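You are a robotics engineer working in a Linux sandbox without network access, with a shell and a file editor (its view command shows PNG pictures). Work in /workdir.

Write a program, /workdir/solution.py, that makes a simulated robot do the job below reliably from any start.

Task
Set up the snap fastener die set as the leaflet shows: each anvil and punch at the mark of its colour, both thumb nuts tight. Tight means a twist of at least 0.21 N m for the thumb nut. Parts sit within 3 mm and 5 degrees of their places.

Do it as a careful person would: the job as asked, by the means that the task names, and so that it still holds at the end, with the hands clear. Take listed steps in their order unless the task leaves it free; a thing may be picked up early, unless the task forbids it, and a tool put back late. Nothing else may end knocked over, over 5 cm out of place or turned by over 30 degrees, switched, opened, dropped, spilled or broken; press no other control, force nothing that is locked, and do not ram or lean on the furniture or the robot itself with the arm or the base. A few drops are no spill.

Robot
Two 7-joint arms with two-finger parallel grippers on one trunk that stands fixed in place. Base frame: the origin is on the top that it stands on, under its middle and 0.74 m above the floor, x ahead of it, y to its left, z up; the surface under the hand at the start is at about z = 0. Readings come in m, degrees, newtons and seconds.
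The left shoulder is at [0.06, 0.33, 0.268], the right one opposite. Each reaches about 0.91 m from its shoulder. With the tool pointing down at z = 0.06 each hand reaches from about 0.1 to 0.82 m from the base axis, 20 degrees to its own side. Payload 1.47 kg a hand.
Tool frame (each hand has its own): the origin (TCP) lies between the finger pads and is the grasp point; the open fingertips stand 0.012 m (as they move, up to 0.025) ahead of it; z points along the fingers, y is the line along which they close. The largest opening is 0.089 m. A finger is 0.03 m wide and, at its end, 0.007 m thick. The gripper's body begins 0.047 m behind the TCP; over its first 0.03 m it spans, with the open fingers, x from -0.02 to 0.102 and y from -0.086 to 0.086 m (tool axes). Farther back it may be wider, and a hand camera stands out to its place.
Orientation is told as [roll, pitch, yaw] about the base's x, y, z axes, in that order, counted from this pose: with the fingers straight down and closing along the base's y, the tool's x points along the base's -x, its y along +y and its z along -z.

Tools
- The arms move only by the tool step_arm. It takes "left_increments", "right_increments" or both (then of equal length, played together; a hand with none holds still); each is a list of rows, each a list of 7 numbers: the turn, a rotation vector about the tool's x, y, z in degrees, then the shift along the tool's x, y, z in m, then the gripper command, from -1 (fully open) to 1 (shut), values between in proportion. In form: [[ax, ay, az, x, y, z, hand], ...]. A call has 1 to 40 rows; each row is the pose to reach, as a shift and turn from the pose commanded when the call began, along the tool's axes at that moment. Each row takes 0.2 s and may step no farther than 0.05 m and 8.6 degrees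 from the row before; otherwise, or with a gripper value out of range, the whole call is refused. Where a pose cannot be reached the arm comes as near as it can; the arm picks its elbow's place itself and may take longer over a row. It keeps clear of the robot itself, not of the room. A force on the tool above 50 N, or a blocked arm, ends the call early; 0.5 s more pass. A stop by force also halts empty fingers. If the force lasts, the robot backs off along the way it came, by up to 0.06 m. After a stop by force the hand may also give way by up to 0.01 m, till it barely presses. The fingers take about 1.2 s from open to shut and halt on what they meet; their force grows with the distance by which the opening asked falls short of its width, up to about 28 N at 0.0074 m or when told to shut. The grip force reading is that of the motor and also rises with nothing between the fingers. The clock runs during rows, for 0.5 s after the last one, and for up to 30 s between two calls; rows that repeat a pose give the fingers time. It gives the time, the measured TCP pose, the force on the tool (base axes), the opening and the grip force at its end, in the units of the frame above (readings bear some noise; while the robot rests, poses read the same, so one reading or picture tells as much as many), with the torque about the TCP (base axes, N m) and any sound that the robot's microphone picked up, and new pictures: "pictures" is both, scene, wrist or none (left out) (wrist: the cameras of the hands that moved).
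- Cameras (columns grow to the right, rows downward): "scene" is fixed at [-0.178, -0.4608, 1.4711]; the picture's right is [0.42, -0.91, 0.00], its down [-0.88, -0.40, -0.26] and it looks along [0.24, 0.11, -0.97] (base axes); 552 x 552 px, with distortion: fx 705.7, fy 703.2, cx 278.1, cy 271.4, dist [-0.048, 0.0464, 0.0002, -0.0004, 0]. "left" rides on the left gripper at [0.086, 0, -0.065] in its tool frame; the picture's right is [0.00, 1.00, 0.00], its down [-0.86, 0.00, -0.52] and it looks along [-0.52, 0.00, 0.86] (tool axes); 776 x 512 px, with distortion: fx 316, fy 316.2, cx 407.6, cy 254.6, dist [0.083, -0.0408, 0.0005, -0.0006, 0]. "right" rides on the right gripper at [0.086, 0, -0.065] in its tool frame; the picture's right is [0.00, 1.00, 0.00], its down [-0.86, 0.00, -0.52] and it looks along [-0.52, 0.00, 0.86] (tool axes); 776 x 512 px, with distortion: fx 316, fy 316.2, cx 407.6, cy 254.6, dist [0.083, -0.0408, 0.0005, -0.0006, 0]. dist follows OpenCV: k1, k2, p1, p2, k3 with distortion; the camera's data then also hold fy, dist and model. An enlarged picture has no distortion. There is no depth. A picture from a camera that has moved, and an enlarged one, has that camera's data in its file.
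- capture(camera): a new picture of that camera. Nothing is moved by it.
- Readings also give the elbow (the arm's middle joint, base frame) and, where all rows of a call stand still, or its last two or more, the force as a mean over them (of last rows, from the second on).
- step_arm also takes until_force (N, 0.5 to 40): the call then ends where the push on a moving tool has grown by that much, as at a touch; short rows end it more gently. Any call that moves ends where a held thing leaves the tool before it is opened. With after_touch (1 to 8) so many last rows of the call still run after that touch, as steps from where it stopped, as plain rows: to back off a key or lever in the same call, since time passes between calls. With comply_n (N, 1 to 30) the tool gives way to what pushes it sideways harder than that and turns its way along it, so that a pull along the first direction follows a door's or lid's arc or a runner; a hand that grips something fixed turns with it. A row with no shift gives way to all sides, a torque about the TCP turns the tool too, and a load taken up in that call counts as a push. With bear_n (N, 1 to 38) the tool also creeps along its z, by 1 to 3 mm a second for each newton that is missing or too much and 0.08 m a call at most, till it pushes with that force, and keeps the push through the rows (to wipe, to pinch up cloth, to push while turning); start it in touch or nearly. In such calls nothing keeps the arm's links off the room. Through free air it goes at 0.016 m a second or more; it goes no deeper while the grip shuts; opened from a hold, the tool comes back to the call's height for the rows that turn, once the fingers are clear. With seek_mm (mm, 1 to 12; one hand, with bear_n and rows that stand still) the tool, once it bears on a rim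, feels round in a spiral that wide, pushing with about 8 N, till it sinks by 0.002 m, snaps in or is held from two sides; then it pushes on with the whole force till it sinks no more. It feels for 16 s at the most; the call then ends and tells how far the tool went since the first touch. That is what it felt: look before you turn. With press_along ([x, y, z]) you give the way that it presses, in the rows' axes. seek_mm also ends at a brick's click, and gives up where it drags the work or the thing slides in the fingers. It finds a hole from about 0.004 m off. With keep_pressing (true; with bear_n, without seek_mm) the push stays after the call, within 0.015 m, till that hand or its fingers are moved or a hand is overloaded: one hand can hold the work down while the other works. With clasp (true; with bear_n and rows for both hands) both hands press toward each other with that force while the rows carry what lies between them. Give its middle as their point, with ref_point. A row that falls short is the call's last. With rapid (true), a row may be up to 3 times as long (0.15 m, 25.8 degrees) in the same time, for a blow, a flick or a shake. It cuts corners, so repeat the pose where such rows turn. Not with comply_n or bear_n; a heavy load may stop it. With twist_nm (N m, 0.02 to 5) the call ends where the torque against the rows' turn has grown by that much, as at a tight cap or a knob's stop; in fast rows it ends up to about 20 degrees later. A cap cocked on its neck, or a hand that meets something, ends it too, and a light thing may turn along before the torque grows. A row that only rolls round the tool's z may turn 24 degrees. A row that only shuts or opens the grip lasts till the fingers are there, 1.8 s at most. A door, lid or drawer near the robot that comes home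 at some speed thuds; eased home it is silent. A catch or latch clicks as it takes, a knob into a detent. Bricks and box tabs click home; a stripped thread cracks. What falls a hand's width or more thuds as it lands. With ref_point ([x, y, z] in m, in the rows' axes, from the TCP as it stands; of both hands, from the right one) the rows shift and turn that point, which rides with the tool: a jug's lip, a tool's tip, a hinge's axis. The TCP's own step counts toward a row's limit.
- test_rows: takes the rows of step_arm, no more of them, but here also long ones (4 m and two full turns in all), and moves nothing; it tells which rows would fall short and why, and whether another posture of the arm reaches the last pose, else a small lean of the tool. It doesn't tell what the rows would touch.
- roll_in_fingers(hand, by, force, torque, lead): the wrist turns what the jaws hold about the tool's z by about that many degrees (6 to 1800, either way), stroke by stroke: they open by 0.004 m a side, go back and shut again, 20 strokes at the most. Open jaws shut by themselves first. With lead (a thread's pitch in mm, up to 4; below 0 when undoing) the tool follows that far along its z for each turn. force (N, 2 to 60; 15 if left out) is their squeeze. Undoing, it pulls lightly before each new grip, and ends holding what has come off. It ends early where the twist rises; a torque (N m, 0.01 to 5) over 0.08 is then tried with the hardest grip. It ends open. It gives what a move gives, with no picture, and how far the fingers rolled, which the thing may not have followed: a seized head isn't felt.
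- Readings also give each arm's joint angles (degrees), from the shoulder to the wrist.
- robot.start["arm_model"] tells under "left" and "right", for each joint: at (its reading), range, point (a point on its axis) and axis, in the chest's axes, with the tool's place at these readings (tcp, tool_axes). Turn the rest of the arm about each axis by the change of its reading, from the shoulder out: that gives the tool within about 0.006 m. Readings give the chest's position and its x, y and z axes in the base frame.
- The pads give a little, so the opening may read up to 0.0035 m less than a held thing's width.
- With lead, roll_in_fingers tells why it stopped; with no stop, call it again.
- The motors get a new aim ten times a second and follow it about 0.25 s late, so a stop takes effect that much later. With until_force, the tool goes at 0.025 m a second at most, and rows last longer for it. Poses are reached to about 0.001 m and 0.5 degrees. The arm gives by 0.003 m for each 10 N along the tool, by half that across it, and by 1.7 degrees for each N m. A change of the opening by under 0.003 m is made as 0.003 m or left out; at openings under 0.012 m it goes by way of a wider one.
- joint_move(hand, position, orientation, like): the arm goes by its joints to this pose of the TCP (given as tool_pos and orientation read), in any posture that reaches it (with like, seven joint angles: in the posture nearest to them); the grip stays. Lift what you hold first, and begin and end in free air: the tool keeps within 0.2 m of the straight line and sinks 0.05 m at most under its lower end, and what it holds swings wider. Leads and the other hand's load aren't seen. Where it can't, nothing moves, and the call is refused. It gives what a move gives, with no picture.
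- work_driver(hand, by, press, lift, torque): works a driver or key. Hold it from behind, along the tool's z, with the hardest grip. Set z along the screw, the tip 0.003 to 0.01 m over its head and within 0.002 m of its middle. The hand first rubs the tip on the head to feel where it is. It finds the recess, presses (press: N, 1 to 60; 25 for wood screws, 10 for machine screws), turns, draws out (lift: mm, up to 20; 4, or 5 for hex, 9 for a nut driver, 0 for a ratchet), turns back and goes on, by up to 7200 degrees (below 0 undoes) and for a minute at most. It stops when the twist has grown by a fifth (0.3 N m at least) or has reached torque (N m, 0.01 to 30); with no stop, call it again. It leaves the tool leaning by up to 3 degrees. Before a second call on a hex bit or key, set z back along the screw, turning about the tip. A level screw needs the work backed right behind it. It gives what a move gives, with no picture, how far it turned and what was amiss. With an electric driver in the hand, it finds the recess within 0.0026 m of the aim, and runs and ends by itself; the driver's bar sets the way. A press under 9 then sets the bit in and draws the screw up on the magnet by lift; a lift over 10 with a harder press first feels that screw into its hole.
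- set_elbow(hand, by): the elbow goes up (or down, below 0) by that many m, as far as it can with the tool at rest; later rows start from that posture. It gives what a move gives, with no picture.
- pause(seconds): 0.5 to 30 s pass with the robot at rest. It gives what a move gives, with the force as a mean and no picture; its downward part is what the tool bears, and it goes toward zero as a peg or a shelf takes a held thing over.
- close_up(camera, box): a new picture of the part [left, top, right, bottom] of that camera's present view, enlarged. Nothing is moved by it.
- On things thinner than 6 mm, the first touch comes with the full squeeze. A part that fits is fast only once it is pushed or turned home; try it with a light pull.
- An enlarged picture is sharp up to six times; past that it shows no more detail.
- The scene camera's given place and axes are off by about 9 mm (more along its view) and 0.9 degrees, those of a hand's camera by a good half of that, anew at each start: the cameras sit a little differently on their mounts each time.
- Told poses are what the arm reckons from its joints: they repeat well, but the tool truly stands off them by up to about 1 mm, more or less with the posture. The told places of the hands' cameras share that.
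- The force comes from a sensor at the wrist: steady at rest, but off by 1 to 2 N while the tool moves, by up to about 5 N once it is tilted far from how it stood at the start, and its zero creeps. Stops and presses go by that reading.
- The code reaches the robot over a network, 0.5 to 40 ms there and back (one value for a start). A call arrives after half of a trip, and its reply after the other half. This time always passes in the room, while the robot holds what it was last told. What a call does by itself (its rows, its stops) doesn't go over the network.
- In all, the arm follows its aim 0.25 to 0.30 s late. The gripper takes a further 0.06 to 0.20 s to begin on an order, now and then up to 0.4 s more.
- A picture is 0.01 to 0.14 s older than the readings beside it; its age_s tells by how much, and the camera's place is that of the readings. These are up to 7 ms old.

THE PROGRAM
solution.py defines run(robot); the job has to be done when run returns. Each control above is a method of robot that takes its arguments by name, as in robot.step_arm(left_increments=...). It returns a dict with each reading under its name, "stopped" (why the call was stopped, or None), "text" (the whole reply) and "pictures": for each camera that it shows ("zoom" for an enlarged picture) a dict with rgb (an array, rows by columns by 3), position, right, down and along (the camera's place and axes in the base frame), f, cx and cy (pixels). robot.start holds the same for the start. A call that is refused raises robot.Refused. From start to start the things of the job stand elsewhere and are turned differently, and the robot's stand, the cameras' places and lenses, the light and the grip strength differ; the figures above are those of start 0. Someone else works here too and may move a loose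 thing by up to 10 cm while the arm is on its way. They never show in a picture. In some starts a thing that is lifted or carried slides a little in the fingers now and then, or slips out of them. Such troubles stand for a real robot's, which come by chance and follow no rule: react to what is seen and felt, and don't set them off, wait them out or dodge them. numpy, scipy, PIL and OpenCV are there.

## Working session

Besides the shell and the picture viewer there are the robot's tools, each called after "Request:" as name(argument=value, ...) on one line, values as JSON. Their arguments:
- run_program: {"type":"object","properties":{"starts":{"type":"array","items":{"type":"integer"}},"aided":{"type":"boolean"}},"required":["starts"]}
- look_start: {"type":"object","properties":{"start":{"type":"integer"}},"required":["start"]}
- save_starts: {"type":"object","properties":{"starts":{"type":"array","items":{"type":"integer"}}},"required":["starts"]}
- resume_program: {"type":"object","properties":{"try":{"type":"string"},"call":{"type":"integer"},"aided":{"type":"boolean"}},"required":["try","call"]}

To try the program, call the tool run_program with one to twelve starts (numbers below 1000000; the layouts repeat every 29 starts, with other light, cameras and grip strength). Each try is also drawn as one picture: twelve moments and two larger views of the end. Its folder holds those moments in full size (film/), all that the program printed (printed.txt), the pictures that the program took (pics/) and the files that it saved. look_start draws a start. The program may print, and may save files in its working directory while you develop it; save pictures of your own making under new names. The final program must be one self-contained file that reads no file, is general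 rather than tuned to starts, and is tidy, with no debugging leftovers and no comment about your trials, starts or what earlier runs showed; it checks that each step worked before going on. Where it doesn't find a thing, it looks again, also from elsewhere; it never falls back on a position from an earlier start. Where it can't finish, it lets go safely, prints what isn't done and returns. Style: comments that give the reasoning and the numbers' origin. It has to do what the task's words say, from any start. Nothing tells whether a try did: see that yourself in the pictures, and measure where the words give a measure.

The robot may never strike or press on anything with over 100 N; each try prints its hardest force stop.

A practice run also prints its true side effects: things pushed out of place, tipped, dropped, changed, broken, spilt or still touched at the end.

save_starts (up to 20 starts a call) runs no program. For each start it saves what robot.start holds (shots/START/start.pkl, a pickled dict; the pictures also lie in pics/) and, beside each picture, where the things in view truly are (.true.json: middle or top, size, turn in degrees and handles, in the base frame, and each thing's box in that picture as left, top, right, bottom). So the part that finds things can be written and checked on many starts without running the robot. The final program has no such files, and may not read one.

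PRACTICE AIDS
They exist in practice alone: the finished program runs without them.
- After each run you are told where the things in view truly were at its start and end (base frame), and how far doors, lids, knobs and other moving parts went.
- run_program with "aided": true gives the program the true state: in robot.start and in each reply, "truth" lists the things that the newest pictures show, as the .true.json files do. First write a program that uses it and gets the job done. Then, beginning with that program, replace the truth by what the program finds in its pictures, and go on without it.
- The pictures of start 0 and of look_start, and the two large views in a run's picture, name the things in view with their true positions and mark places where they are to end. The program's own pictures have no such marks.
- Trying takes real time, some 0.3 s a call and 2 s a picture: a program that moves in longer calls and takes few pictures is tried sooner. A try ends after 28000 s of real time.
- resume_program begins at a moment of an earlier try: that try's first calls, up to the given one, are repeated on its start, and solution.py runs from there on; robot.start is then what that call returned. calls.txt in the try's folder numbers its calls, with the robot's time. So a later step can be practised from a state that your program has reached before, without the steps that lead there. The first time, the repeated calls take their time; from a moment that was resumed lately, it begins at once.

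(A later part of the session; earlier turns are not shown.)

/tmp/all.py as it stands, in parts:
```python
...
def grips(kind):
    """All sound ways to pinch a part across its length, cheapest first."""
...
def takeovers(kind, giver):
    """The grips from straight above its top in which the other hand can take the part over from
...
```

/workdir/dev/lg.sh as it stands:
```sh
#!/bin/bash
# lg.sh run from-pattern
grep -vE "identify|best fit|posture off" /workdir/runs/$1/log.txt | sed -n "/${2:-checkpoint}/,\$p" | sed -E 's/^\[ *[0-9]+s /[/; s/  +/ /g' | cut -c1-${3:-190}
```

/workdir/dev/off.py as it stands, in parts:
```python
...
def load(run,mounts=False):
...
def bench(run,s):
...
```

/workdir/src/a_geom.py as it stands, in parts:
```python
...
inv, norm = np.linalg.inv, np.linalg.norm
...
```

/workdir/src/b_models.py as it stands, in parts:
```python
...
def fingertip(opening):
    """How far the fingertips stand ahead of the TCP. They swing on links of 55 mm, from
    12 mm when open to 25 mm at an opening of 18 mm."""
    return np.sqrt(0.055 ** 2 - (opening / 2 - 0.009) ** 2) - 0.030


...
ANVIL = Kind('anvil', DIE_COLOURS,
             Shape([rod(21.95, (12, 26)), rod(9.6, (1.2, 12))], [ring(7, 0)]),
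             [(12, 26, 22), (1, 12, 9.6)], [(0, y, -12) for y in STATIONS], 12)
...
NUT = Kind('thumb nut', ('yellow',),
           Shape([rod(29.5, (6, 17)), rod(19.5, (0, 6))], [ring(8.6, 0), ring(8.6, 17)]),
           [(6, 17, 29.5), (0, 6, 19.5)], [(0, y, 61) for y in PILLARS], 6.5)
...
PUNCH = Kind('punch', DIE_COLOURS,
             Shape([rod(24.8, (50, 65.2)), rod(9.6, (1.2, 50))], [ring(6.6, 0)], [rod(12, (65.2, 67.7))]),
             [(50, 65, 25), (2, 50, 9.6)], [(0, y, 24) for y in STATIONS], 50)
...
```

```bash
cd /workdir; ls runs | tail -8; dev/lg.sh 018_start0 "checkpoint.*punch 0" 210 | head -70
```

```text
016_start0
016_start1
016_start9
017_start1
018_start0
018_start2
018_start3
018_start4
[c432 #101] == checkpoint 432 punch 0
[c437 #101] pick green punch left direct cost 49 slant 0 width 25 gap 0.007 lean 0 [(149, 'left'), (158, 'right')]
[c439 #102] hover green punch score 0.97 TRUE-EST [-0.8 0.2 -0.6] tilt 0 vs 2 moved [-0.38 -0.68 -0.84] turned [-0.71 -1.39 0. ]
[c445 #102] insert green punch left cost 4 drop 0.0 lean 0
[c446 #103] held green punch score 0.84 0.84 TRUE-EST [-0.2 0.1 0. ] tilt 0 vs 1 change [ 0.11 -1.17 0. 0.83 -0.32 0.29]
[c449 #104] held green punch score 0.84 0.84 TRUE-EST [-0.7 -0.3 -1.2] tilt 1 vs 0 change [ 0. -0.12 -0. 0. -0.06 -0.38]
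[c449 #104] shoe 0.84 [-0. 0. -0.01 -0.64 0.96 0.02]
[c451 #104] down: height 0.8 drop 0.0 off [ 0.61 -0.05] force [-0.8 0.2 0.5] [ 0.02 -0.17 -0.01]
[c455 #105] seated green punch 0.91 [ 0.14 0.47 -0. 0.06 -0.38 0.76] True
[c455 #105] == checkpoint 455 punch 1
[c460 #105] pick blue punch right handover cost 504 slant 80 width 10 gap 0.0035 lean 1 [(679, 'left'), (611, 'right')]
[c462 #106] hover blue punch score 0.83 TRUE-EST [0.2 0.5 0. ] tilt 81 vs 80 moved [ 0.46 0.19 -0.01] turned [-0.9 -2.47 -0.22]
[c467 #107] held blue punch score 0.76 0.76 TRUE-EST [0.3 0.4 0.2] tilt 81 vs 80 change [-0.05 1.01 -0.36 0.48 -0.12 1.07]
[c474 #108] held blue punch score 0.94 0.94 TRUE-EST [-1.1 -0.6 -0. ] tilt 43 vs 43 change [ 0.23 -0.02 0.2 0.43 0.38 -0.23]
[c474 #108] handover blue punch at [0.34 0. 0.13] leans 45.0 42.407636948181896 cost 14.999999999999966
[c476 #109] hover blue punch score 0.94 TRUE-EST [-1. -0.9 -0.1] tilt 43 vs 43 moved [ 0.06 -0.24 0.02] turned [-0.05 -0.1 -0. ]
[c489 #109] insert blue punch left cost 4 drop 0.0 lean 0
[c490 #110] held blue punch score 0.94 0.94 TRUE-EST [-0.2 0.1 -0.9] tilt 0 vs 1 change [-0.05 -0.54 -0. 0.32 -0.4 0.02]
[c493 #111] held blue punch score 0.89 0.89 TRUE-EST [ 0.2 0.2 -0.3] tilt 1 vs 0 change [-0.12 0.15 -0. 0.02 -0.08 0.16]
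[c493 #111] shoe 0.95 [ 0. -0. -0.03 0.4 0.5 -0.02]
[c495 #111] down: height 0.9 drop 0.0 off [-0.07 -0.02] force [-1.3 0.1 0.1] [-0.01 -0.18 -0.01]
[c499 #112] seated blue punch 0.97 [ 0. -0.41 -0. 1.49 -0.45 1.76] True
[c499 #112] == checkpoint 499 punch 2
[c503 #112] pick red punch left handover cost 326 slant 180 width 25 gap 0.007 lean 0 [(372, 'left'), (432, 'right')]
[c505 #113] hover red punch score 0.82 TRUE-EST [-0.4 0.1 -0.7] tilt 180 vs 180 moved [-0.36 -0.14 -0.22] turned [ 0.31 0.28 -0. ]
[c510 #114] held red punch score 0.86 0.86 TRUE-EST [ 0.4 0.5 -1. ] tilt 180 vs 180 change [-0.11 0.09 -0. -0.02 -0.08 0.03]
[c520 #115] held red punch score 0.99 0.99 TRUE-EST [-0.1 1.1 0.2] tilt 90 vs 90 change [-0. 0.13 -0.25 2.58 0.12 -0.05]
[c520 #115] handover red punch at [0.34 0. 0.19] leans 90.0 89.85569091372373 cost 113.41626035193462
[c522 #116] hover red punch score 0.99 TRUE-EST [0. 1.3 0.2] tilt 90 vs 90 moved [-0.07 -0.08 -0.1 ] turned [-0.26 0.04 0. ]
[c525 #116] TROUBLE red punch the fingers missed it ~~~~~~~~~~^^^^^^^^^^^^^^^^^^^^^^^^^^^^^^^^^^^^^^^^^^^^^^^
[c525 #116] == checkpoint 525 trouble
[c558 #120] examine red [ 0.36 -0.06 0.01] [array([ 0.36, -0.06, 0.01])] red punch
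[c558 #120] == checkpoint 558 punch 2
[c572 #120] pick red punch left handover cost 326 slant 180 width 25 gap 0.007 lean 0 [(429, 'left'), (384, 'right')]
[c574 #121] hover red punch score 0.91 TRUE-EST [-0.5 -0.4 -0.9] tilt 180 vs 180 moved [-0.19 -0.24 -0.41] turned [ 0.37 -0.33 -0. ]
[c579 #122] held red punch score 0.98 0.98 TRUE-EST [-0.3 -0.7 0.2] tilt 180 vs 180 change [-0.31 -0.14 -0. 0.2 -0.64 0.44]
[c579 #122] TROUBLE red punch the other hand cannot get at it ~~~~~~~~~~~~~~^^^^^
[c579 #122] == checkpoint 579 trouble
[c598 #126] examine red [ 0.36 -0.06 0.01] [array([ 0.36, -0.06, 0.01])] red punch
[c598 #126] == checkpoint 598 punch 2
[c603 #126] pick red punch right handover cost 377 slant 180 width 25 gap 0.007 lean 0 [(508, 'left'), (459, 'right')]
[c605 #127] hover red punch score 0.93 TRUE-EST [-0.3 0.1 -0.4] tilt 180 vs 180 moved [-0.37 -0.16 -0.01] turned [-0.04 0.2 -0. ]
[c610 #128] held red punch score 0.89 0.89 TRUE-EST [0.5 0.3 0.4] tilt 180 vs 180 change [-0.15 0.09 0. -0.07 -0.28 -0.01]
[c620 #129] held red punch score 1.0 1.0 TRUE-EST [-0.2 -1.3 1.4] tilt 90 vs 90 change [-0. -0.15 -0.09 -1. 1.66 0.38]
[c620 #129] handover red punch at [0.34 0. 0.19] leans 90.0 90.17675153426282 cost 110.92199368979684
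[c622 #130] hover red punch score 1.0 TRUE-EST [-0.3 -1.4 1.2] tilt 90 vs 90 moved [ 0.01 -0. 0.03] turned [-0.09 0.08 0. ]
[c625 #130] TROUBLE red punch the fingers missed it ~~~~~~~~~~^^^^^^^^^^^^^^^^^^^^^^^^^^^^^^^^^^^^^^^^^^^^^^^
[c625 #130] == checkpoint 625 trouble
[c649 #134] examine red [ 0.39 -0.15 0.01] [array([ 0.39, -0.15, 0.01])] red punch
[c649 #134] == checkpoint 649 punch 2
[c651 #134] pick red punch right handover cost 321 slant 180 width 25 gap 0.007 lean 0 [(509, 'left'), (365, 'right')]
[c653 #135] hover red punch score 0.89 moved [-0.5 -0.15 -0.37] turned [-0.14 0.07 -0. ]
[c658 #136] held red punch score 0.97 0.97 TRUE-EST [0.4 0.5 0.3] tilt 180 vs 180 change [-0.19 -0.1 -0. 0.22 -0.25 0.77]
[c667 #137] held red punch score 0.98 0.98 TRUE-EST [-0.2 -0.9 0. ] tilt 90 vs 91 change [ 0. 0.52 -0.62 -0.93 1.13 0.76]
[c667 #137] handover red punch at [0.34 0. 0.19] leans 90.0 90.11587339622963 cost 116.41129303952667
[c669 #138] hover red punch score 1.0 TRUE-EST [-0.2 -1.1 0.1] tilt 90 vs 91 moved [-0.15 -0.02 -0.02] turned [-0.25 0.12 -0. ]
[c672 #138] TROUBLE red punch the fingers missed it ~~~~~~~~~~^^^^^^^^^^^^^^^^^^^^^^^^^^^^^^^^^^^^^^^^^^^^^^^
[c672 #138] == checkpoint 672 trouble
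[c698 #142] examine red [ 0.36 -0.06 0.01] [array([ 0.36, -0.06, 0.01])] red punch
[c698 #142] == checkpoint 698 punch 2
[c706 #142] pick red punch left handover cost 328 slant 180 width 25 gap 0.007 lean 0 [(492, 'left'), (575, 'right')]
[c708 #143] hover red punch score 0.84 moved [-0.43 -0.53 -0.64] turned [ 0.45 -0.35 0. ]
[c713 #144] held red punch score 0.99 0.99 TRUE-EST [ 0. 0.3 -0.1] tilt 180 vs 180 change [-0.09 -0.13 0. 0.04 -0.53 -0.03]
[c713 #144] TROUBLE red punch the other hand cannot get at it ~~~~~~~~~~~~~~^^^^^
[c713 #144] == checkpoint 713 trouble
[c732 #148] examine red [ 0.36 -0.06 0.01] [array([ 0.36, -0.06, 0.01])] red punch
[c732 #148] == checkpoint 732 punch 2
[c740 #148] pick red punch right handover cost 331 slant 180 width 25 gap 0.007 lean 0 [(654, 'left'), (462, 'right')]
[c742 #149] hover red punch score 0.91 moved [ 0.12 -0.04 -0.57] turned [-0.32 0.11 -0. ]
[c747 #150] held red punch score 0.92 0.92 TRUE-EST [ 0.2 0. -0.3] tilt 180 vs 180 change [-0.08 0.02 0. -0.2 -0.28 -0.24]
```

```bash
cd /workdir; cat dev/t35.py; cat dev/t36.py; python3 - <<'E'
import json
a=json.load(open('allt.json'))
for s in ('0','2'):
    print(s)
    for t in a[s]['things'] if isinstance(a[s],dict) else a[s]:
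        print({k:v for k,v in t.items() if k not in('box',)})
    break
E
```

```text
from off import *
import sys
def plan(b,p,seat):
    known=b.obstacles(p); out=[]
    for arm in b.arms:
        t=time.time()
        for k,batch in enumerate(itertools.islice(pickings(arm,p,seat,known),15)):
            ways=[(c,[back(p.T@g.tool),p.T@g.tool,shift(z=LIFT)@p.T@g.tool],(c,g,gap,r)) for c,g,gap,r in batch if hand_gap(back(p.T@g.tool)[None],g.width+2*gap,known)[0]>5*MM]
            with arm.other.supposed(*arm.other.parked): co=next(b.courses(arm,ways),None)
            if co: c,g,gap,r=co[1][2]; out.append((arm.name,k,round(co[0]),round(c),g.slant,round(g.width*1e3),round(float(lean(p.T@g.tool))),r,round(time.time()-t,1))); break
        else: out.append((arm.name,None,round(time.time()-t,1)))
    return out
if __name__=='__main__':
  b=bench(sys.argv[1],int(sys.argv[2]))
  for p in b.parts:
    if p.seat is None: print(p,p.middle,round(float(angle(p.T[:3,2],UP))),plan(b,p,b.shoe.T@p.kind.seats[0]))
from off import *
b=bench('016_start1',359); p=[p for p in b.parts if p.kind is SPACER and p.seat is None][0]
t=time.time(); S=sorted(shoves(p,b.obstacles(p)),key=lambda s:s[0]); print(time.time()-t,len(S),p.middle)
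for c,a,e in S[:12]: print(round(c),a[:3,3]*1e3,e[:3,3]*1e3,lean(a))
0
{'name': 'anvil', 'centre': [0.205, 0.06, 0.019], 'size': [0.022, 0.022, 0.026], 'yaw': -90.0, 'tilt': 0, 'foot_top_z': [0.006, 0.032]}
{'name': 'punch', 'centre': [0.308, -0.072, 0.034], 'size': [0.025, 0.025, 0.068], 'yaw': 10.0, 'tilt': 180, 'foot_top_z': [0.0, 0.068]}
{'name': 'urethane spring', 'centre': [0.401, -0.296, 0.01], 'size': [0.025, 0.025, 0.02], 'yaw': 118.0, 'tilt': 0, 'foot_top_z': [0.0, 0.02]}
{'name': 'anvil', 'centre': [0.117, -0.024, 0.013], 'size': [0.022, 0.022, 0.026], 'yaw': -116.0, 'tilt': 0, 'foot_top_z': [0.0, 0.026]}
{'name': 'punch', 'centre': [0.322, 0.072, 0.01], 'size': [0.025, 0.025, 0.068], 'yaw': -178.0, 'tilt': 81, 'foot_top_z': [-0.01, 0.029]}
{'name': 'urethane spring', 'centre': [0.266, -0.62, 0.01], 'size': [0.025, 0.025, 0.02], 'yaw': -147.0, 'tilt': 0, 'foot_top_z': [0.0, 0.02]}
{'name': 'anvil', 'centre': [0.115, 0.118, 0.013], 'size': [0.022, 0.022, 0.026], 'yaw': 78.0, 'tilt': 0, 'foot_top_z': [0.0, 0.026]}
{'name': 'punch', 'centre': [0.285, 0.06, 0.038], 'size': [0.025, 0.025, 0.068], 'yaw': -90.0, 'tilt': 0, 'foot_top_z': [0.004, 0.072]}
{'name': 'urethane spring', 'centre': [0.263, -0.418, 0.01], 'size': [0.025, 0.025, 0.02], 'yaw': 123.0, 'tilt': 0, 'foot_top_z': [0.0, 0.02]}
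{'name': 'cloth fence', 'centre': [0.377, -0.017, 0.008], 'size': [0.136, 0.016, 0.016], 'yaw': -91.0, 'tilt': 0, 'foot_top_z': [0.0, 0.016]}
{'name': 'guide plate', 'centre': [0.402, -0.546, 0.01], 'size': [0.232, 0.036, 0.019], 'yaw': -121.0, 'tilt': 0, 'foot_top_z': [0.0, 0.019]}
{'name': 'pillar spacer', 'centre': [0.377, -0.342, 0.02], 'size': [0.022, 0.022, 0.04], 'yaw': 172.0, 'tilt': 0, 'foot_top_z': [0.0, 0.04]}
{'name': 'pillar spacer', 'centre': [0.082, -0.502, 0.02], 'size': [0.022, 0.022, 0.04], 'yaw': -11.0, 'tilt': 0, 'foot_top_z': [0.0, 0.04]}
{'name': 'finger guard', 'centre': [0.375, 0.14, 0.035], 'size': [0.14, 0.005, 0.06], 'yaw': -90.0, 'tilt': 0, 'foot_top_z': [0.005, 0.065]}
{'name': 'thumb nut', 'centre': [0.262, -0.479, 0.009], 'size': [0.03, 0.03, 0.017], 'yaw': -33.0, 'tilt': 0, 'foot_top_z': [0.0, 0.017]}
{'name': 'thumb nut', 'centre': [0.141, -0.536, 0.009], 'size': [0.03, 0.03, 0.017], 'yaw': 103.0, 'tilt': 0, 'foot_top_z': [0.0, 0.017]}
```

```bash
cd /workdir; sed -n '520,528p' runs/018_start0/replies.txt | cut -c1-330; cat > dev/t37.py <<'E'
from off import *
b=bench('018_start0',525)
for a in b.arms: print(a.name,a.T,a.opening,a.held,a.width,a.grasp)
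g=[a for a in b.arms if a.held][0]; t=g.other
print('taker in giver',inv(g.T)@t.T)
print('tips',fingertip(0.025),fingertip(.039))
print('giver in part',inv(g.grasp)[:3,3]*1e3,'taker in part',(inv(g.held.T)@t.T)[:3,3]*1e3)
for k in (PUNCH,ANVIL,NUT):
  for gr in grips(k):
    if gr.slant==180 and abs(gr.tool[1,3])<1e-3:
        tk=takeovers(k,gr); print(k.name,round(gr.cost),gr.width,round(gr.tool[2,3]*1e3,1),len(tk),tk and (round(tk[0].cost),round(tk[0].tool[2,3]*1e3,1),tk[0].tool[:3,1]))
E
cd dev; python3 t37.py
```

```text
520 right close_up  [None, None, None, None] None []
521 right step_arm {'right_increments': (2, [-0.0, -0.0, -0.0, -0.0, -0.0, 0.0, 0.1216])} [[0.3397, -0.0952, 0.1902], [0.4, 3.6, 1.1], [-0.16, -0.02, 0.05], 0.0387] None []
522 right close_up  [None, None, None, None] None []
523 right step_arm {'right_increments': (1, [-0.1301, -0.2533, -0.2003, 0.0005, -0.0002, 0.0124, 0.1216])} [[0.3413, -0.0829, 0.1903], [0.8, 3.9, 1.4], [-0.2, -0.02, 0.11], 0.0387] None []
524 right step_arm {'right_increments': (2, [0.0, -0.0, -0.0, -0.0, 0.0, 0.045, 0.1216]), 'until_force': 6} [[0.3403, -0.0378, 0.1894], [0.7, 3.7, 1.5], [-0.21, -0.02, 0.1], 0.0387] None []
525 right step_arm {'right_increments': (2, [0.0, -0.0, -0.0, -0.0, 0.0, 0.0, 1.0])} [[0.3406, -0.038, 0.1895], [1.4, 3.6, 1.9], [-0.18, -0.02, 0.11], 0.0297] None []
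526 right step_arm {'right_increments': (2, [0.0, -0.0, -0.0, -0.0, 0.0, 0.0, 0.1734])} [[0.3406, -0.038, 0.1895], [0.8, 3.7, 1.5], [-0.22, -0.02, 0.11], 0.0372] None []
527 right step_arm {'right_increments': (1, [0.0, -0.0, -0.0, 0.0, 0.0, -0.03, 0.1734]), 'until_force': 20} [[0.3407, -0.067, 0.1893], [0.6, 3.8, 1.4], [-0.21, -0.02, 0.08], 0.0372] None []
528 right step_arm {'right_increments': (1, [0.0, -0.0, -0.0, 0.0, 0.0, -0.03, 0.1734]), 'until_force': 20} [[0.3409, -0.0974, 0.1894], [0.4, 3.8, 0.9], [-0.13, -0.02, 0.05], 0.0372] None []
left [[ 0.86 -0.5  -0.    0.34]
 [-0.   -0.   -1.    0.  ]
 [ 0.5   0.86 -0.    0.19]
 [ 0.    0.    0.    1.  ]] 0.0243 red punch 0.025 [[-0.87  0.5   0.   -0.  ]
 [-0.5  -0.87 -0.    0.  ]
 [ 0.   -0.    1.   -0.04]
 [ 0.    0.    0.    1.  ]]
right [[ 0.5  -0.86 -0.    0.34]
 [ 0.   -0.    1.   -0.04]
 [-0.86 -0.5   0.    0.19]
 [ 0.    0.    0.    1.  ]] 0.0297 None 0.025 [[-0.   -0.19  0.98 -0.  ]
 [-1.   -0.   -0.    0.  ]
 [ 0.   -0.98 -0.19  0.02]
 [ 0.    0.    0.    1.  ]]
taker in giver [[-0.   -1.   -0.    0.  ]
 [-1.    0.    0.   -0.  ]
 [-0.    0.   -1.    0.04]
 [ 0.    0.    0.    1.  ]]
tips 0.02488852339059596 0.023988424685297126
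giver in part [ 0.    0.09 37.5 ] taker in part [-0.06  0.47 75.5 ]
punch 14 0.025 40.1 34 (43, np.float64(74.9), array([0., 1., 0.]))
punch 15 0.025 41.6 34 (43, np.float64(74.9), array([0., 1., 0.]))
punch 16 0.025 43.1 34 (43, np.float64(74.9), array([0., 1., 0.]))
punch 18 0.025 44.6 34 (43, np.float64(74.9), array([0., 1., 0.]))
punch 20 0.025 46.1 34 (43, np.float64(74.9), array([0., 1., 0.]))
punch 23 0.025 47.6 34 (43, np.float64(74.9), array([0., 1., 0.]))
punch 25 0.025 49.1 34 (43, np.float64(74.9), array([0., 1., 0.]))
punch 26 0.025 38.6 34 (43, np.float64(74.9), array([0., 1., 0.]))
punch 27 0.025 50.6 34 (43, np.float64(74.9), array([0., 1., 0.]))
punch 29 0.025 52.1 34 (43, np.float64(74.9), array([0., 1., 0.]))
punch 32 0.025 53.6 34 (43, np.float64(74.9), array([0., 1., 0.]))
punch 34 0.025 55.1 34 (43, np.float64(74.9), array([0., 1., 0.]))
punch 36 0.025 56.6 34 (43, np.float64(74.9), array([0., 1., 0.]))
punch 44 0.025 37.1 34 (43, np.float64(74.9), array([0., 1., 0.]))
punch 55 0.0096 23.7 12 (17, np.float64(74.9), array([1., 0., 0.]))
punch 57 0.0096 22.2 12 (15, np.float64(74.9), array([1., 0., 0.]))
punch 58 0.0096 20.7 12 (15, np.float64(74.9), array([1., 0., 0.]))
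punch 60 0.0096 19.2 12 (15, np.float64(74.9), array([1., 0., 0.]))
punch 61 0.025 35.6 34 (43, np.float64(74.9), array([0., 1., 0.]))
punch 61 0.0096 17.7 12 (15, np.float64(74.9), array([1., 0., 0.]))
punch 63 0.0096 16.2 12 (15, np.float64(74.9), array([1., 0., 0.]))
punch 63 0.0096 -4.8 12 (15, np.float64(74.9), array([1., 0., 0.]))
punch 64 0.0096 -3.3 12 (15, np.float64(74.9), array([1., 0., 0.]))
punch 64 0.0096 -1.8 12 (15, np.float64(74.9), array([1., 0., 0.]))
punch 64 0.0096 14.7 12 (15, np.float64(74.9), array([1., 0., 0.]))
punch 64 0.0096 -0.3 12 (15, np.float64(74.9), array([1., 0., 0.]))
punch 65 0.0096 1.2 12 (15, np.float64(74.9), array([1., 0., 0.]))
punch 65 0.0096 2.7 12 (15, np.float64(74.9), array([1., 0., 0.]))
punch 65 0.0096 4.2 12 (15, np.float64(74.9), array([1., 0., 0.]))
punch 66 0.0096 13.2 12 (15, np.float64(74.9), array([1., 0., 0.]))
punch 66 0.0096 5.7 12 (15, np.float64(74.9), array([1., 0., 0.]))
punch 66 0.0096 7.2 12 (15, np.float64(74.9), array([1., 0., 0.]))
punch 67 0.0096 8.7 12 (15, np.float64(74.9), array([1., 0., 0.]))
punch 67 0.0096 10.2 12 (15, np.float64(74.9), array([1., 0., 0.]))
punch 67 0.0096 11.7 12 (15, np.float64(74.9), array([1., 0., 0.]))
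punch 81 0.025 34.1 34 (43, np.float64(74.9), array([0., 1., 0.]))
punch 104 0.025 32.6 34 (43, np.float64(74.9), array([0., 1., 0.]))
anvil 14 0.022 1.5 34 (100, np.float64(36.5), array([0., 1., 0.]))
anvil 14 0.022 3.0 34 (100, np.float64(36.5), array([0., 1., 0.]))
anvil 16 0.022 4.5 34 (100, np.float64(36.5), array([0., 1., 0.]))
anvil 18 0.022 6.0 34 (100, np.float64(36.5), array([0., 1., 0.]))
anvil 19 0.022 0.0 34 (100, np.float64(36.5), array([0., 1., 0.]))
anvil 20 0.022 7.5 34 (100, np.float64(36.5), array([0., 1., 0.]))
anvil 22 0.022 9.0 34 (100, np.float64(36.5), array([0., 1., 0.]))
anvil 25 0.022 10.5 34 (100, np.float64(36.5), array([0., 1., 0.]))
anvil 27 0.022 12.0 34 (100, np.float64(36.5), array([0., 1., 0.]))
anvil 29 0.022 13.5 34 (100, np.float64(36.5), array([0., 1., 0.]))
anvil 32 0.022 15.0 34 (100, np.float64(36.5), array([0., 1., 0.]))
anvil 34 0.022 16.5 34 (100, np.float64(36.5), array([0., 1., 0.]))
anvil 36 0.022 18.0 34 (100, np.float64(36.5), array([0., 1., 0.]))
anvil 37 0.022 -1.5 34 (100, np.float64(36.5), array([0., 1., 0.]))
anvil 51 0.0096 -15.3 48 (27, np.float64(38.0), array([1., 0., 0.]))
anvil 55 0.022 -3.0 34 (100, np.float64(36.5), array([0., 1., 0.]))
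anvil 75 0.0096 -16.8 12 (16, np.float64(36.5), array([1., 0., 0.]))
anvil 76 0.022 -4.5 34 (100, np.float64(36.5), array([0., 1., 0.]))
anvil 100 0.022 -6.0 34 (100, np.float64(36.5), array([0., 1., 0.]))
thumb nut 12 0.029500000000000002 -7.2 2 (12, np.float64(30.2), array([0., 1., 0.]))
thumb nut 12 0.029500000000000002 -5.7 2 (12, np.float64(30.2), array([0., 1., 0.]))
thumb nut 13 0.029500000000000002 -4.2 2 (12, np.float64(30.2), array([0., 1., 0.]))
thumb nut 16 0.029500000000000002 -2.7 2 (12, np.float64(30.2), array([0., 1., 0.]))
thumb nut 18 0.029500000000000002 -1.2 2 (12, np.float64(30.2), array([0., 1., 0.]))
thumb nut 20 0.029500000000000002 0.3 2 (12, np.float64(30.2), array([0., 1., 0.]))
thumb nut 22 0.029500000000000002 1.8 2 (12, np.float64(30.2), array([0., 1., 0.]))
thumb nut 24 0.029500000000000002 -8.7 2 (12, np.float64(30.2), array([0., 1., 0.]))
thumb nut 25 0.029500000000000002 3.3 2 (12, np.float64(30.2), array([0., 1., 0.]))
thumb nut 27 0.029500000000000002 4.8 2 (12, np.float64(30.2), array([0., 1., 0.]))
thumb nut 29 0.029500000000000002 6.3 2 (12, np.float64(30.2), array([0., 1., 0.]))
thumb nut 32 0.029500000000000002 7.8 2 (12, np.float64(30.2), array([0., 1., 0.]))
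thumb nut 34 0.029500000000000002 9.3 2 (12, np.float64(30.2), array([0., 1., 0.]))
thumb nut 36 0.029500000000000002 10.8 2 (12, np.float64(30.2), array([0., 1., 0.]))
thumb nut 43 0.029500000000000002 -10.2 2 (12, np.float64(30.2), array([0., 1., 0.]))
```

```bash
cd /workdir; dev/lg.sh 018_start3 "checkpoint.*anvil 0" 200 | grep -vE "^\[c[0-9]+ #[0-9]+\] (shoe|far)" | head -64
```

```text
[c130 #49] == checkpoint 130 anvil 0
[c135 #49] pick green anvil right direct cost 131 slant 10 width 22 gap 0.007 lean 10 [(352, 'left'), (283, 'right')]
[c137 #50] hover green anvil score 0.76 TRUE-EST [0.1 0.3 0.1] tilt 0 vs 0 moved [-0.54 -0.44 -0.64] turned [-0.15 0.24 0. ]
[c141 #50] refused joint_move right it found no way there; nothing moved [ 51.7 25.2 26.5 106.9 -1.7 52.6 77.2] [ 50.82 21.1 27.57 103.77 0.05 59.54 76.88] [0.17 0.2 0.11] [0.16591658413540888, 0.2008
[c141 #50] refused joint_move right it found no way there; nothing moved [ 51.7 25.2 26.5 106.9 -1.7 52.6 77.2] [ 50.82 21.1 27.57 103.77 0.05 59.54 76.88] [0.17 0.2 0.11] [0.16591658413540888, 0.2008
[c141 #50] refused joint_move right it found no way there; nothing moved [ 51.7 25.2 26.5 106.9 -1.7 52.6 77.2] [ 50.82 21.1 27.57 103.77 0.05 59.54 76.88] [0.17 0.2 0.11] [0.16591658413540888, 0.2008
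[c141 #50] refused joint_move right it found no way there; nothing moved [ 51.7 25.2 26.5 106.9 -1.7 52.6 77.2] [ 50.82 21.1 27.57 103.77 0.05 59.54 76.88] [0.17 0.2 0.11] [0.16591658413540888, 0.2008
[c141 #50] refused joint_move right it found no way there; nothing moved [ 51.7 25.2 26.5 106.9 -1.7 52.6 77.2] [ 50.82 21.1 27.57 103.77 0.05 59.54 76.88] [0.17 0.2 0.11] [0.16591658413540888, 0.2008
[c141 #50] refused joint_move right it found no way there; nothing moved [ 51.7 25.2 26.5 106.9 -1.7 52.6 77.2] [ 50.82 21.1 27.57 103.77 0.05 59.54 76.88] [0.17 0.2 0.11] [0.16591658413540888, 0.2008
[c141 #50] TROUBLE green anvil it cannot be seated from this grip ~~~~~~~~~~~^^^^^^^^^^^^^
[c141 #50] == checkpoint 141 trouble
[c154 #52] examine green [0.15 0.12 0.02] [array([0.15, 0.12, 0.02])] green anvil
[c154 #52] == checkpoint 154 anvil 1
[c156 #52] pick blue anvil left direct cost 78 slant 0 width 22 gap 0.007 lean 0 [(176, 'left'), (192, 'right')]
[c158 #53] hover blue anvil score 0.77 TRUE-EST [-0.3 -0.3 0.2] tilt 0 vs 0 moved [ 0.5 0.42 -0.95] turned [-0.09 -0.14 -0. ]
[c166 #53] insert blue anvil left cost 34 drop 1.8 lean 0
[c167 #54] held blue anvil score 0.86 0.86 TRUE-EST [-0.7 -0.4 -0. ] tilt 0 vs 0 change [-0.01 -0.3 0.01 0.03 0.27 -0.23]
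[c170 #55] held blue anvil score 0.91 0.91 TRUE-EST [-0.2 0.2 -0. ] tilt 1 vs 0 change [-0.04 0.11 0. 0.06 0.03 -0.35]
[c172 #55] down: height 1.6 drop 1.8 off [ 0.29 -0.24] force [-0.1 0.2 0.1] [-0.03 -0.01 0.01]
[c176 #56] seated blue anvil 1.0 [-0.07 -0.11 0. 0.07 -0.11 0. ] True
[c176 #56] == checkpoint 176 anvil 2
[c180 #56] refused joint_move right it found no way there; nothing moved [ 11.6 -7.9 1.6 117.7 -20.5 70.5 14.4] [ 48.24 27.66 31.96 106.51 -18.43 50.99 14. ] [ 0.5 -0.3 0.29] [0.18732508362398417, 0.2
[c180 #56] refused joint_move right it found no way there; nothing moved [ 11.6 -7.9 1.6 117.7 -20.5 70.5 14.4] [ 48.25 27.67 31.96 106.5 -18.43 51. 44. ] [ 0.5 -0.3 0.29] [0.18732508362398417, 0.2072
[c180 #56] refused joint_move right it found no way there; nothing moved [ 11.6 -7.9 1.6 117.7 -20.5 70.5 14.4] [ 54.47 26.09 24.8 106.74 -13.9 50.13 11. ] [ 0.5 -0.3 0.29] [0.18732508362398417, 0.207
[c180 #56] refused joint_move right it found no way there; nothing moved [ 11.6 -7.9 1.6 117.7 -20.5 70.5 14.4] [ 54.47 26.09 24.79 106.73 -13.9 50.14 41. ] [ 0.5 -0.3 0.29] [0.18732508362398417, 0.20
[c181 #56] pick red anvil right handover cost 372 slant 180 width 10 gap 0.007 lean 0 [(576, 'left'), (565, 'right')]
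[c183 #57] hover red anvil score 0.78 TRUE-EST [0.9 0.4 0.1] tilt 180 vs 180 moved [-0.23 -0.66 -0.42] turned [ 0.19 -0.06 0. ]
[c188 #58] held red anvil score 0.83 0.83 TRUE-EST [0.9 0.4 0.5] tilt 180 vs 180 change [ 0.09 0.1 -0. 0.09 -0.21 -0.04]
[c189 #58] refused joint_move right it found no way there; nothing moved [ 54.3 25. 25.1 106.5 -13.4 51.4 55.7] [ 53.4 20.96 26.44 103.41 -10.93 58.15 54.07] [0.19 0.21 0.11] [0.18686044764414816, 0.2
[c189 #58] refused joint_move right it found no way there; nothing moved [ 54.3 25. 25.1 106.5 -13.4 51.4 55.7] [ 53.4 20.96 26.44 103.41 -10.93 58.15 54.07] [0.19 0.21 0.11] [0.18686044764414816, 0.2
[c189 #58] refused joint_move right it found no way there; nothing moved [ 54.3 25. 25.1 106.5 -13.4 51.4 55.7] [ 53.4 20.96 26.44 103.41 -10.93 58.15 54.07] [0.19 0.21 0.11] [0.18686044764414816, 0.2
[c189 #58] refused joint_move right it found no way there; nothing moved [ 54.3 25. 25.1 106.5 -13.4 51.4 55.7] [ 53.4 20.96 26.44 103.41 -10.93 58.15 54.07] [0.19 0.21 0.11] [0.18686044764414816, 0.2
[c196 #59] held red anvil score 0.89 0.89 TRUE-EST [0.3 0.4 0.4] tilt 90 vs 90 change [ 0. -0.2 -0.29 -0.48 -0.07 0.35]
[c196 #59] handover red anvil at [0.24 0.12 0.19] leans 90.0 90.12642760703383 cost 44.3208797707434
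[c198 #60] hover red anvil score 0.89 TRUE-EST [0.4 0.2 0.5] tilt 90 vs 90 moved [-0.05 -0.01 -0.02] turned [-0.09 0.05 0. ]
[c212 #60] insert red anvil left cost 34 drop 1.8 lean 0
[c213 #61] held red anvil score 0.74 0.74 TRUE-EST [ 0.1 0.1 -0.1] tilt 0 vs 0 change [-0.03 -0.68 -0. -0.39 -0.12 -0.12]
[c216 #62] held red anvil score 0.73 0.73 TRUE-EST [-0.2 -0.7 -0.5] tilt 0 vs 0 change [-0.01 0.14 -0. -0.2 0.02 0.59]
[c218 #62] down: height 1.6 drop 1.8 off [-0.31 0.26] force [0. 0.4 0.1] [-0.05 0.01 0.01]
[c222 #63] seated red anvil 0.85 [ 0.18 -0.03 -0. 0.11 -0.1 -0.18] True
[c222 #63] == checkpoint 222 anvil 0
[c228 #63] refused joint_move right it found no way there; nothing moved [ 0.1 -6.3 35.2 124.1 -14. 65.5 -38.3] [ 12.69 10.07 67.63 125.97 -12.04 50.79 -47.32] [ 0.43 -0.13 0.22] [0.15035182420994977,
[c231 #63] pick green anvil right direct cost 60 slant 0 width 22 gap 0.007 lean 0 [(269, 'left'), (204, 'right')]
[c233 #64] hover green anvil score 0.02 TRUE-EST [12.7 60. -0.4] tilt 180 vs 0 moved [-1.99 -1.19 -0.13] turned [ 0.02 -0.01 -0. ]
[c233 #64] TROUBLE green anvil it is not where it was ~~~~~~~~~~^^^^^^^^^^^^^^^^^^^^^^
[c233 #64] == checkpoint 233 trouble
[c243 #66] examine green [0.15 0.12 0.02] [] None
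[c260 #70] examine green [0.16 0.18 0. ] [array([0.16, 0.18, 0.01])] green anvil
[c260 #70] == checkpoint 260 anvil 0
[c262 #70] pick green anvil left handover cost 482 slant 150 width 10 gap 0.007 lean 30 [(527, 'left'), (555, 'right')]
[c264 #71] hover green anvil score 0.86 TRUE-EST [ 0.4 -0.1 -0.3] tilt 180 vs 180 moved [-0.29 0.49 -0.4 ] turned [ 0.16 -0.09 0. ]
[c269 #72] held green anvil score 0.91 0.91 TRUE-EST [ 0.4 -0.7 -0.1] tilt 180 vs 180 change [ 0.13 0.26 -0. 0.24 -0.05 0.62]
[c271 #72] TROUBLE green anvil the green anvil has slipped out ~~~~~~~~~~~~^^^^^^
[c271 #72] == checkpoint 271 trouble
[c283 #75] examine green [0.08 0.08 0.01] [array([0.08, 0.08, 0. ])] green anvil
[c283 #75] == checkpoint 283 anvil 0
[c292 #75] pick green anvil right handover cost 463 slant 160 width 10 gap 0.007 lean 20 [(597, 'left'), (595, 'right')]
[c294 #76] hover green anvil score 0.83 TRUE-EST [ 0.7 0.3 -0.1] tilt 180 vs 180 moved [-0.57 -0.54 -0.2 ] turned [-0.07 -0.07 -0. ]
[c299 #77] held green anvil score 0.93 0.93 TRUE-EST [ 0.5 0.9 -0. ] tilt 180 vs 180 change [0. 0.36 0.02 0.22 0.17 0.21]
[c308 #78] held green anvil score 0.86 0.86 TRUE-EST [ 0.7 -0.3 -0.2] tilt 88 vs 88 change [-0.02 -0.4 -0.21 0. -0.25 -0.44]
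[c308 #78] handover green anvil at [0.34 0. 0.19] leans 75.0 87.22526855616756 cost 23.37499999999998
[c310 #79] hover green anvil score 0.87 TRUE-EST [-0.4 0.5 -0.2] tilt 88 vs 88 moved [0.18 0.1 0.07] turned [-0.03 -0.01 -0. ]
[c323 #79] insert green anvil left cost 51 drop 3.6 lean 0
[c324 #80] held green anvil score 0.8 0.8 TRUE-EST [-0.2 -0.2 -0.6] tilt 0 vs 0 change [-0.03 -0.47 -0. -0.34 0.05 -0.26]
```

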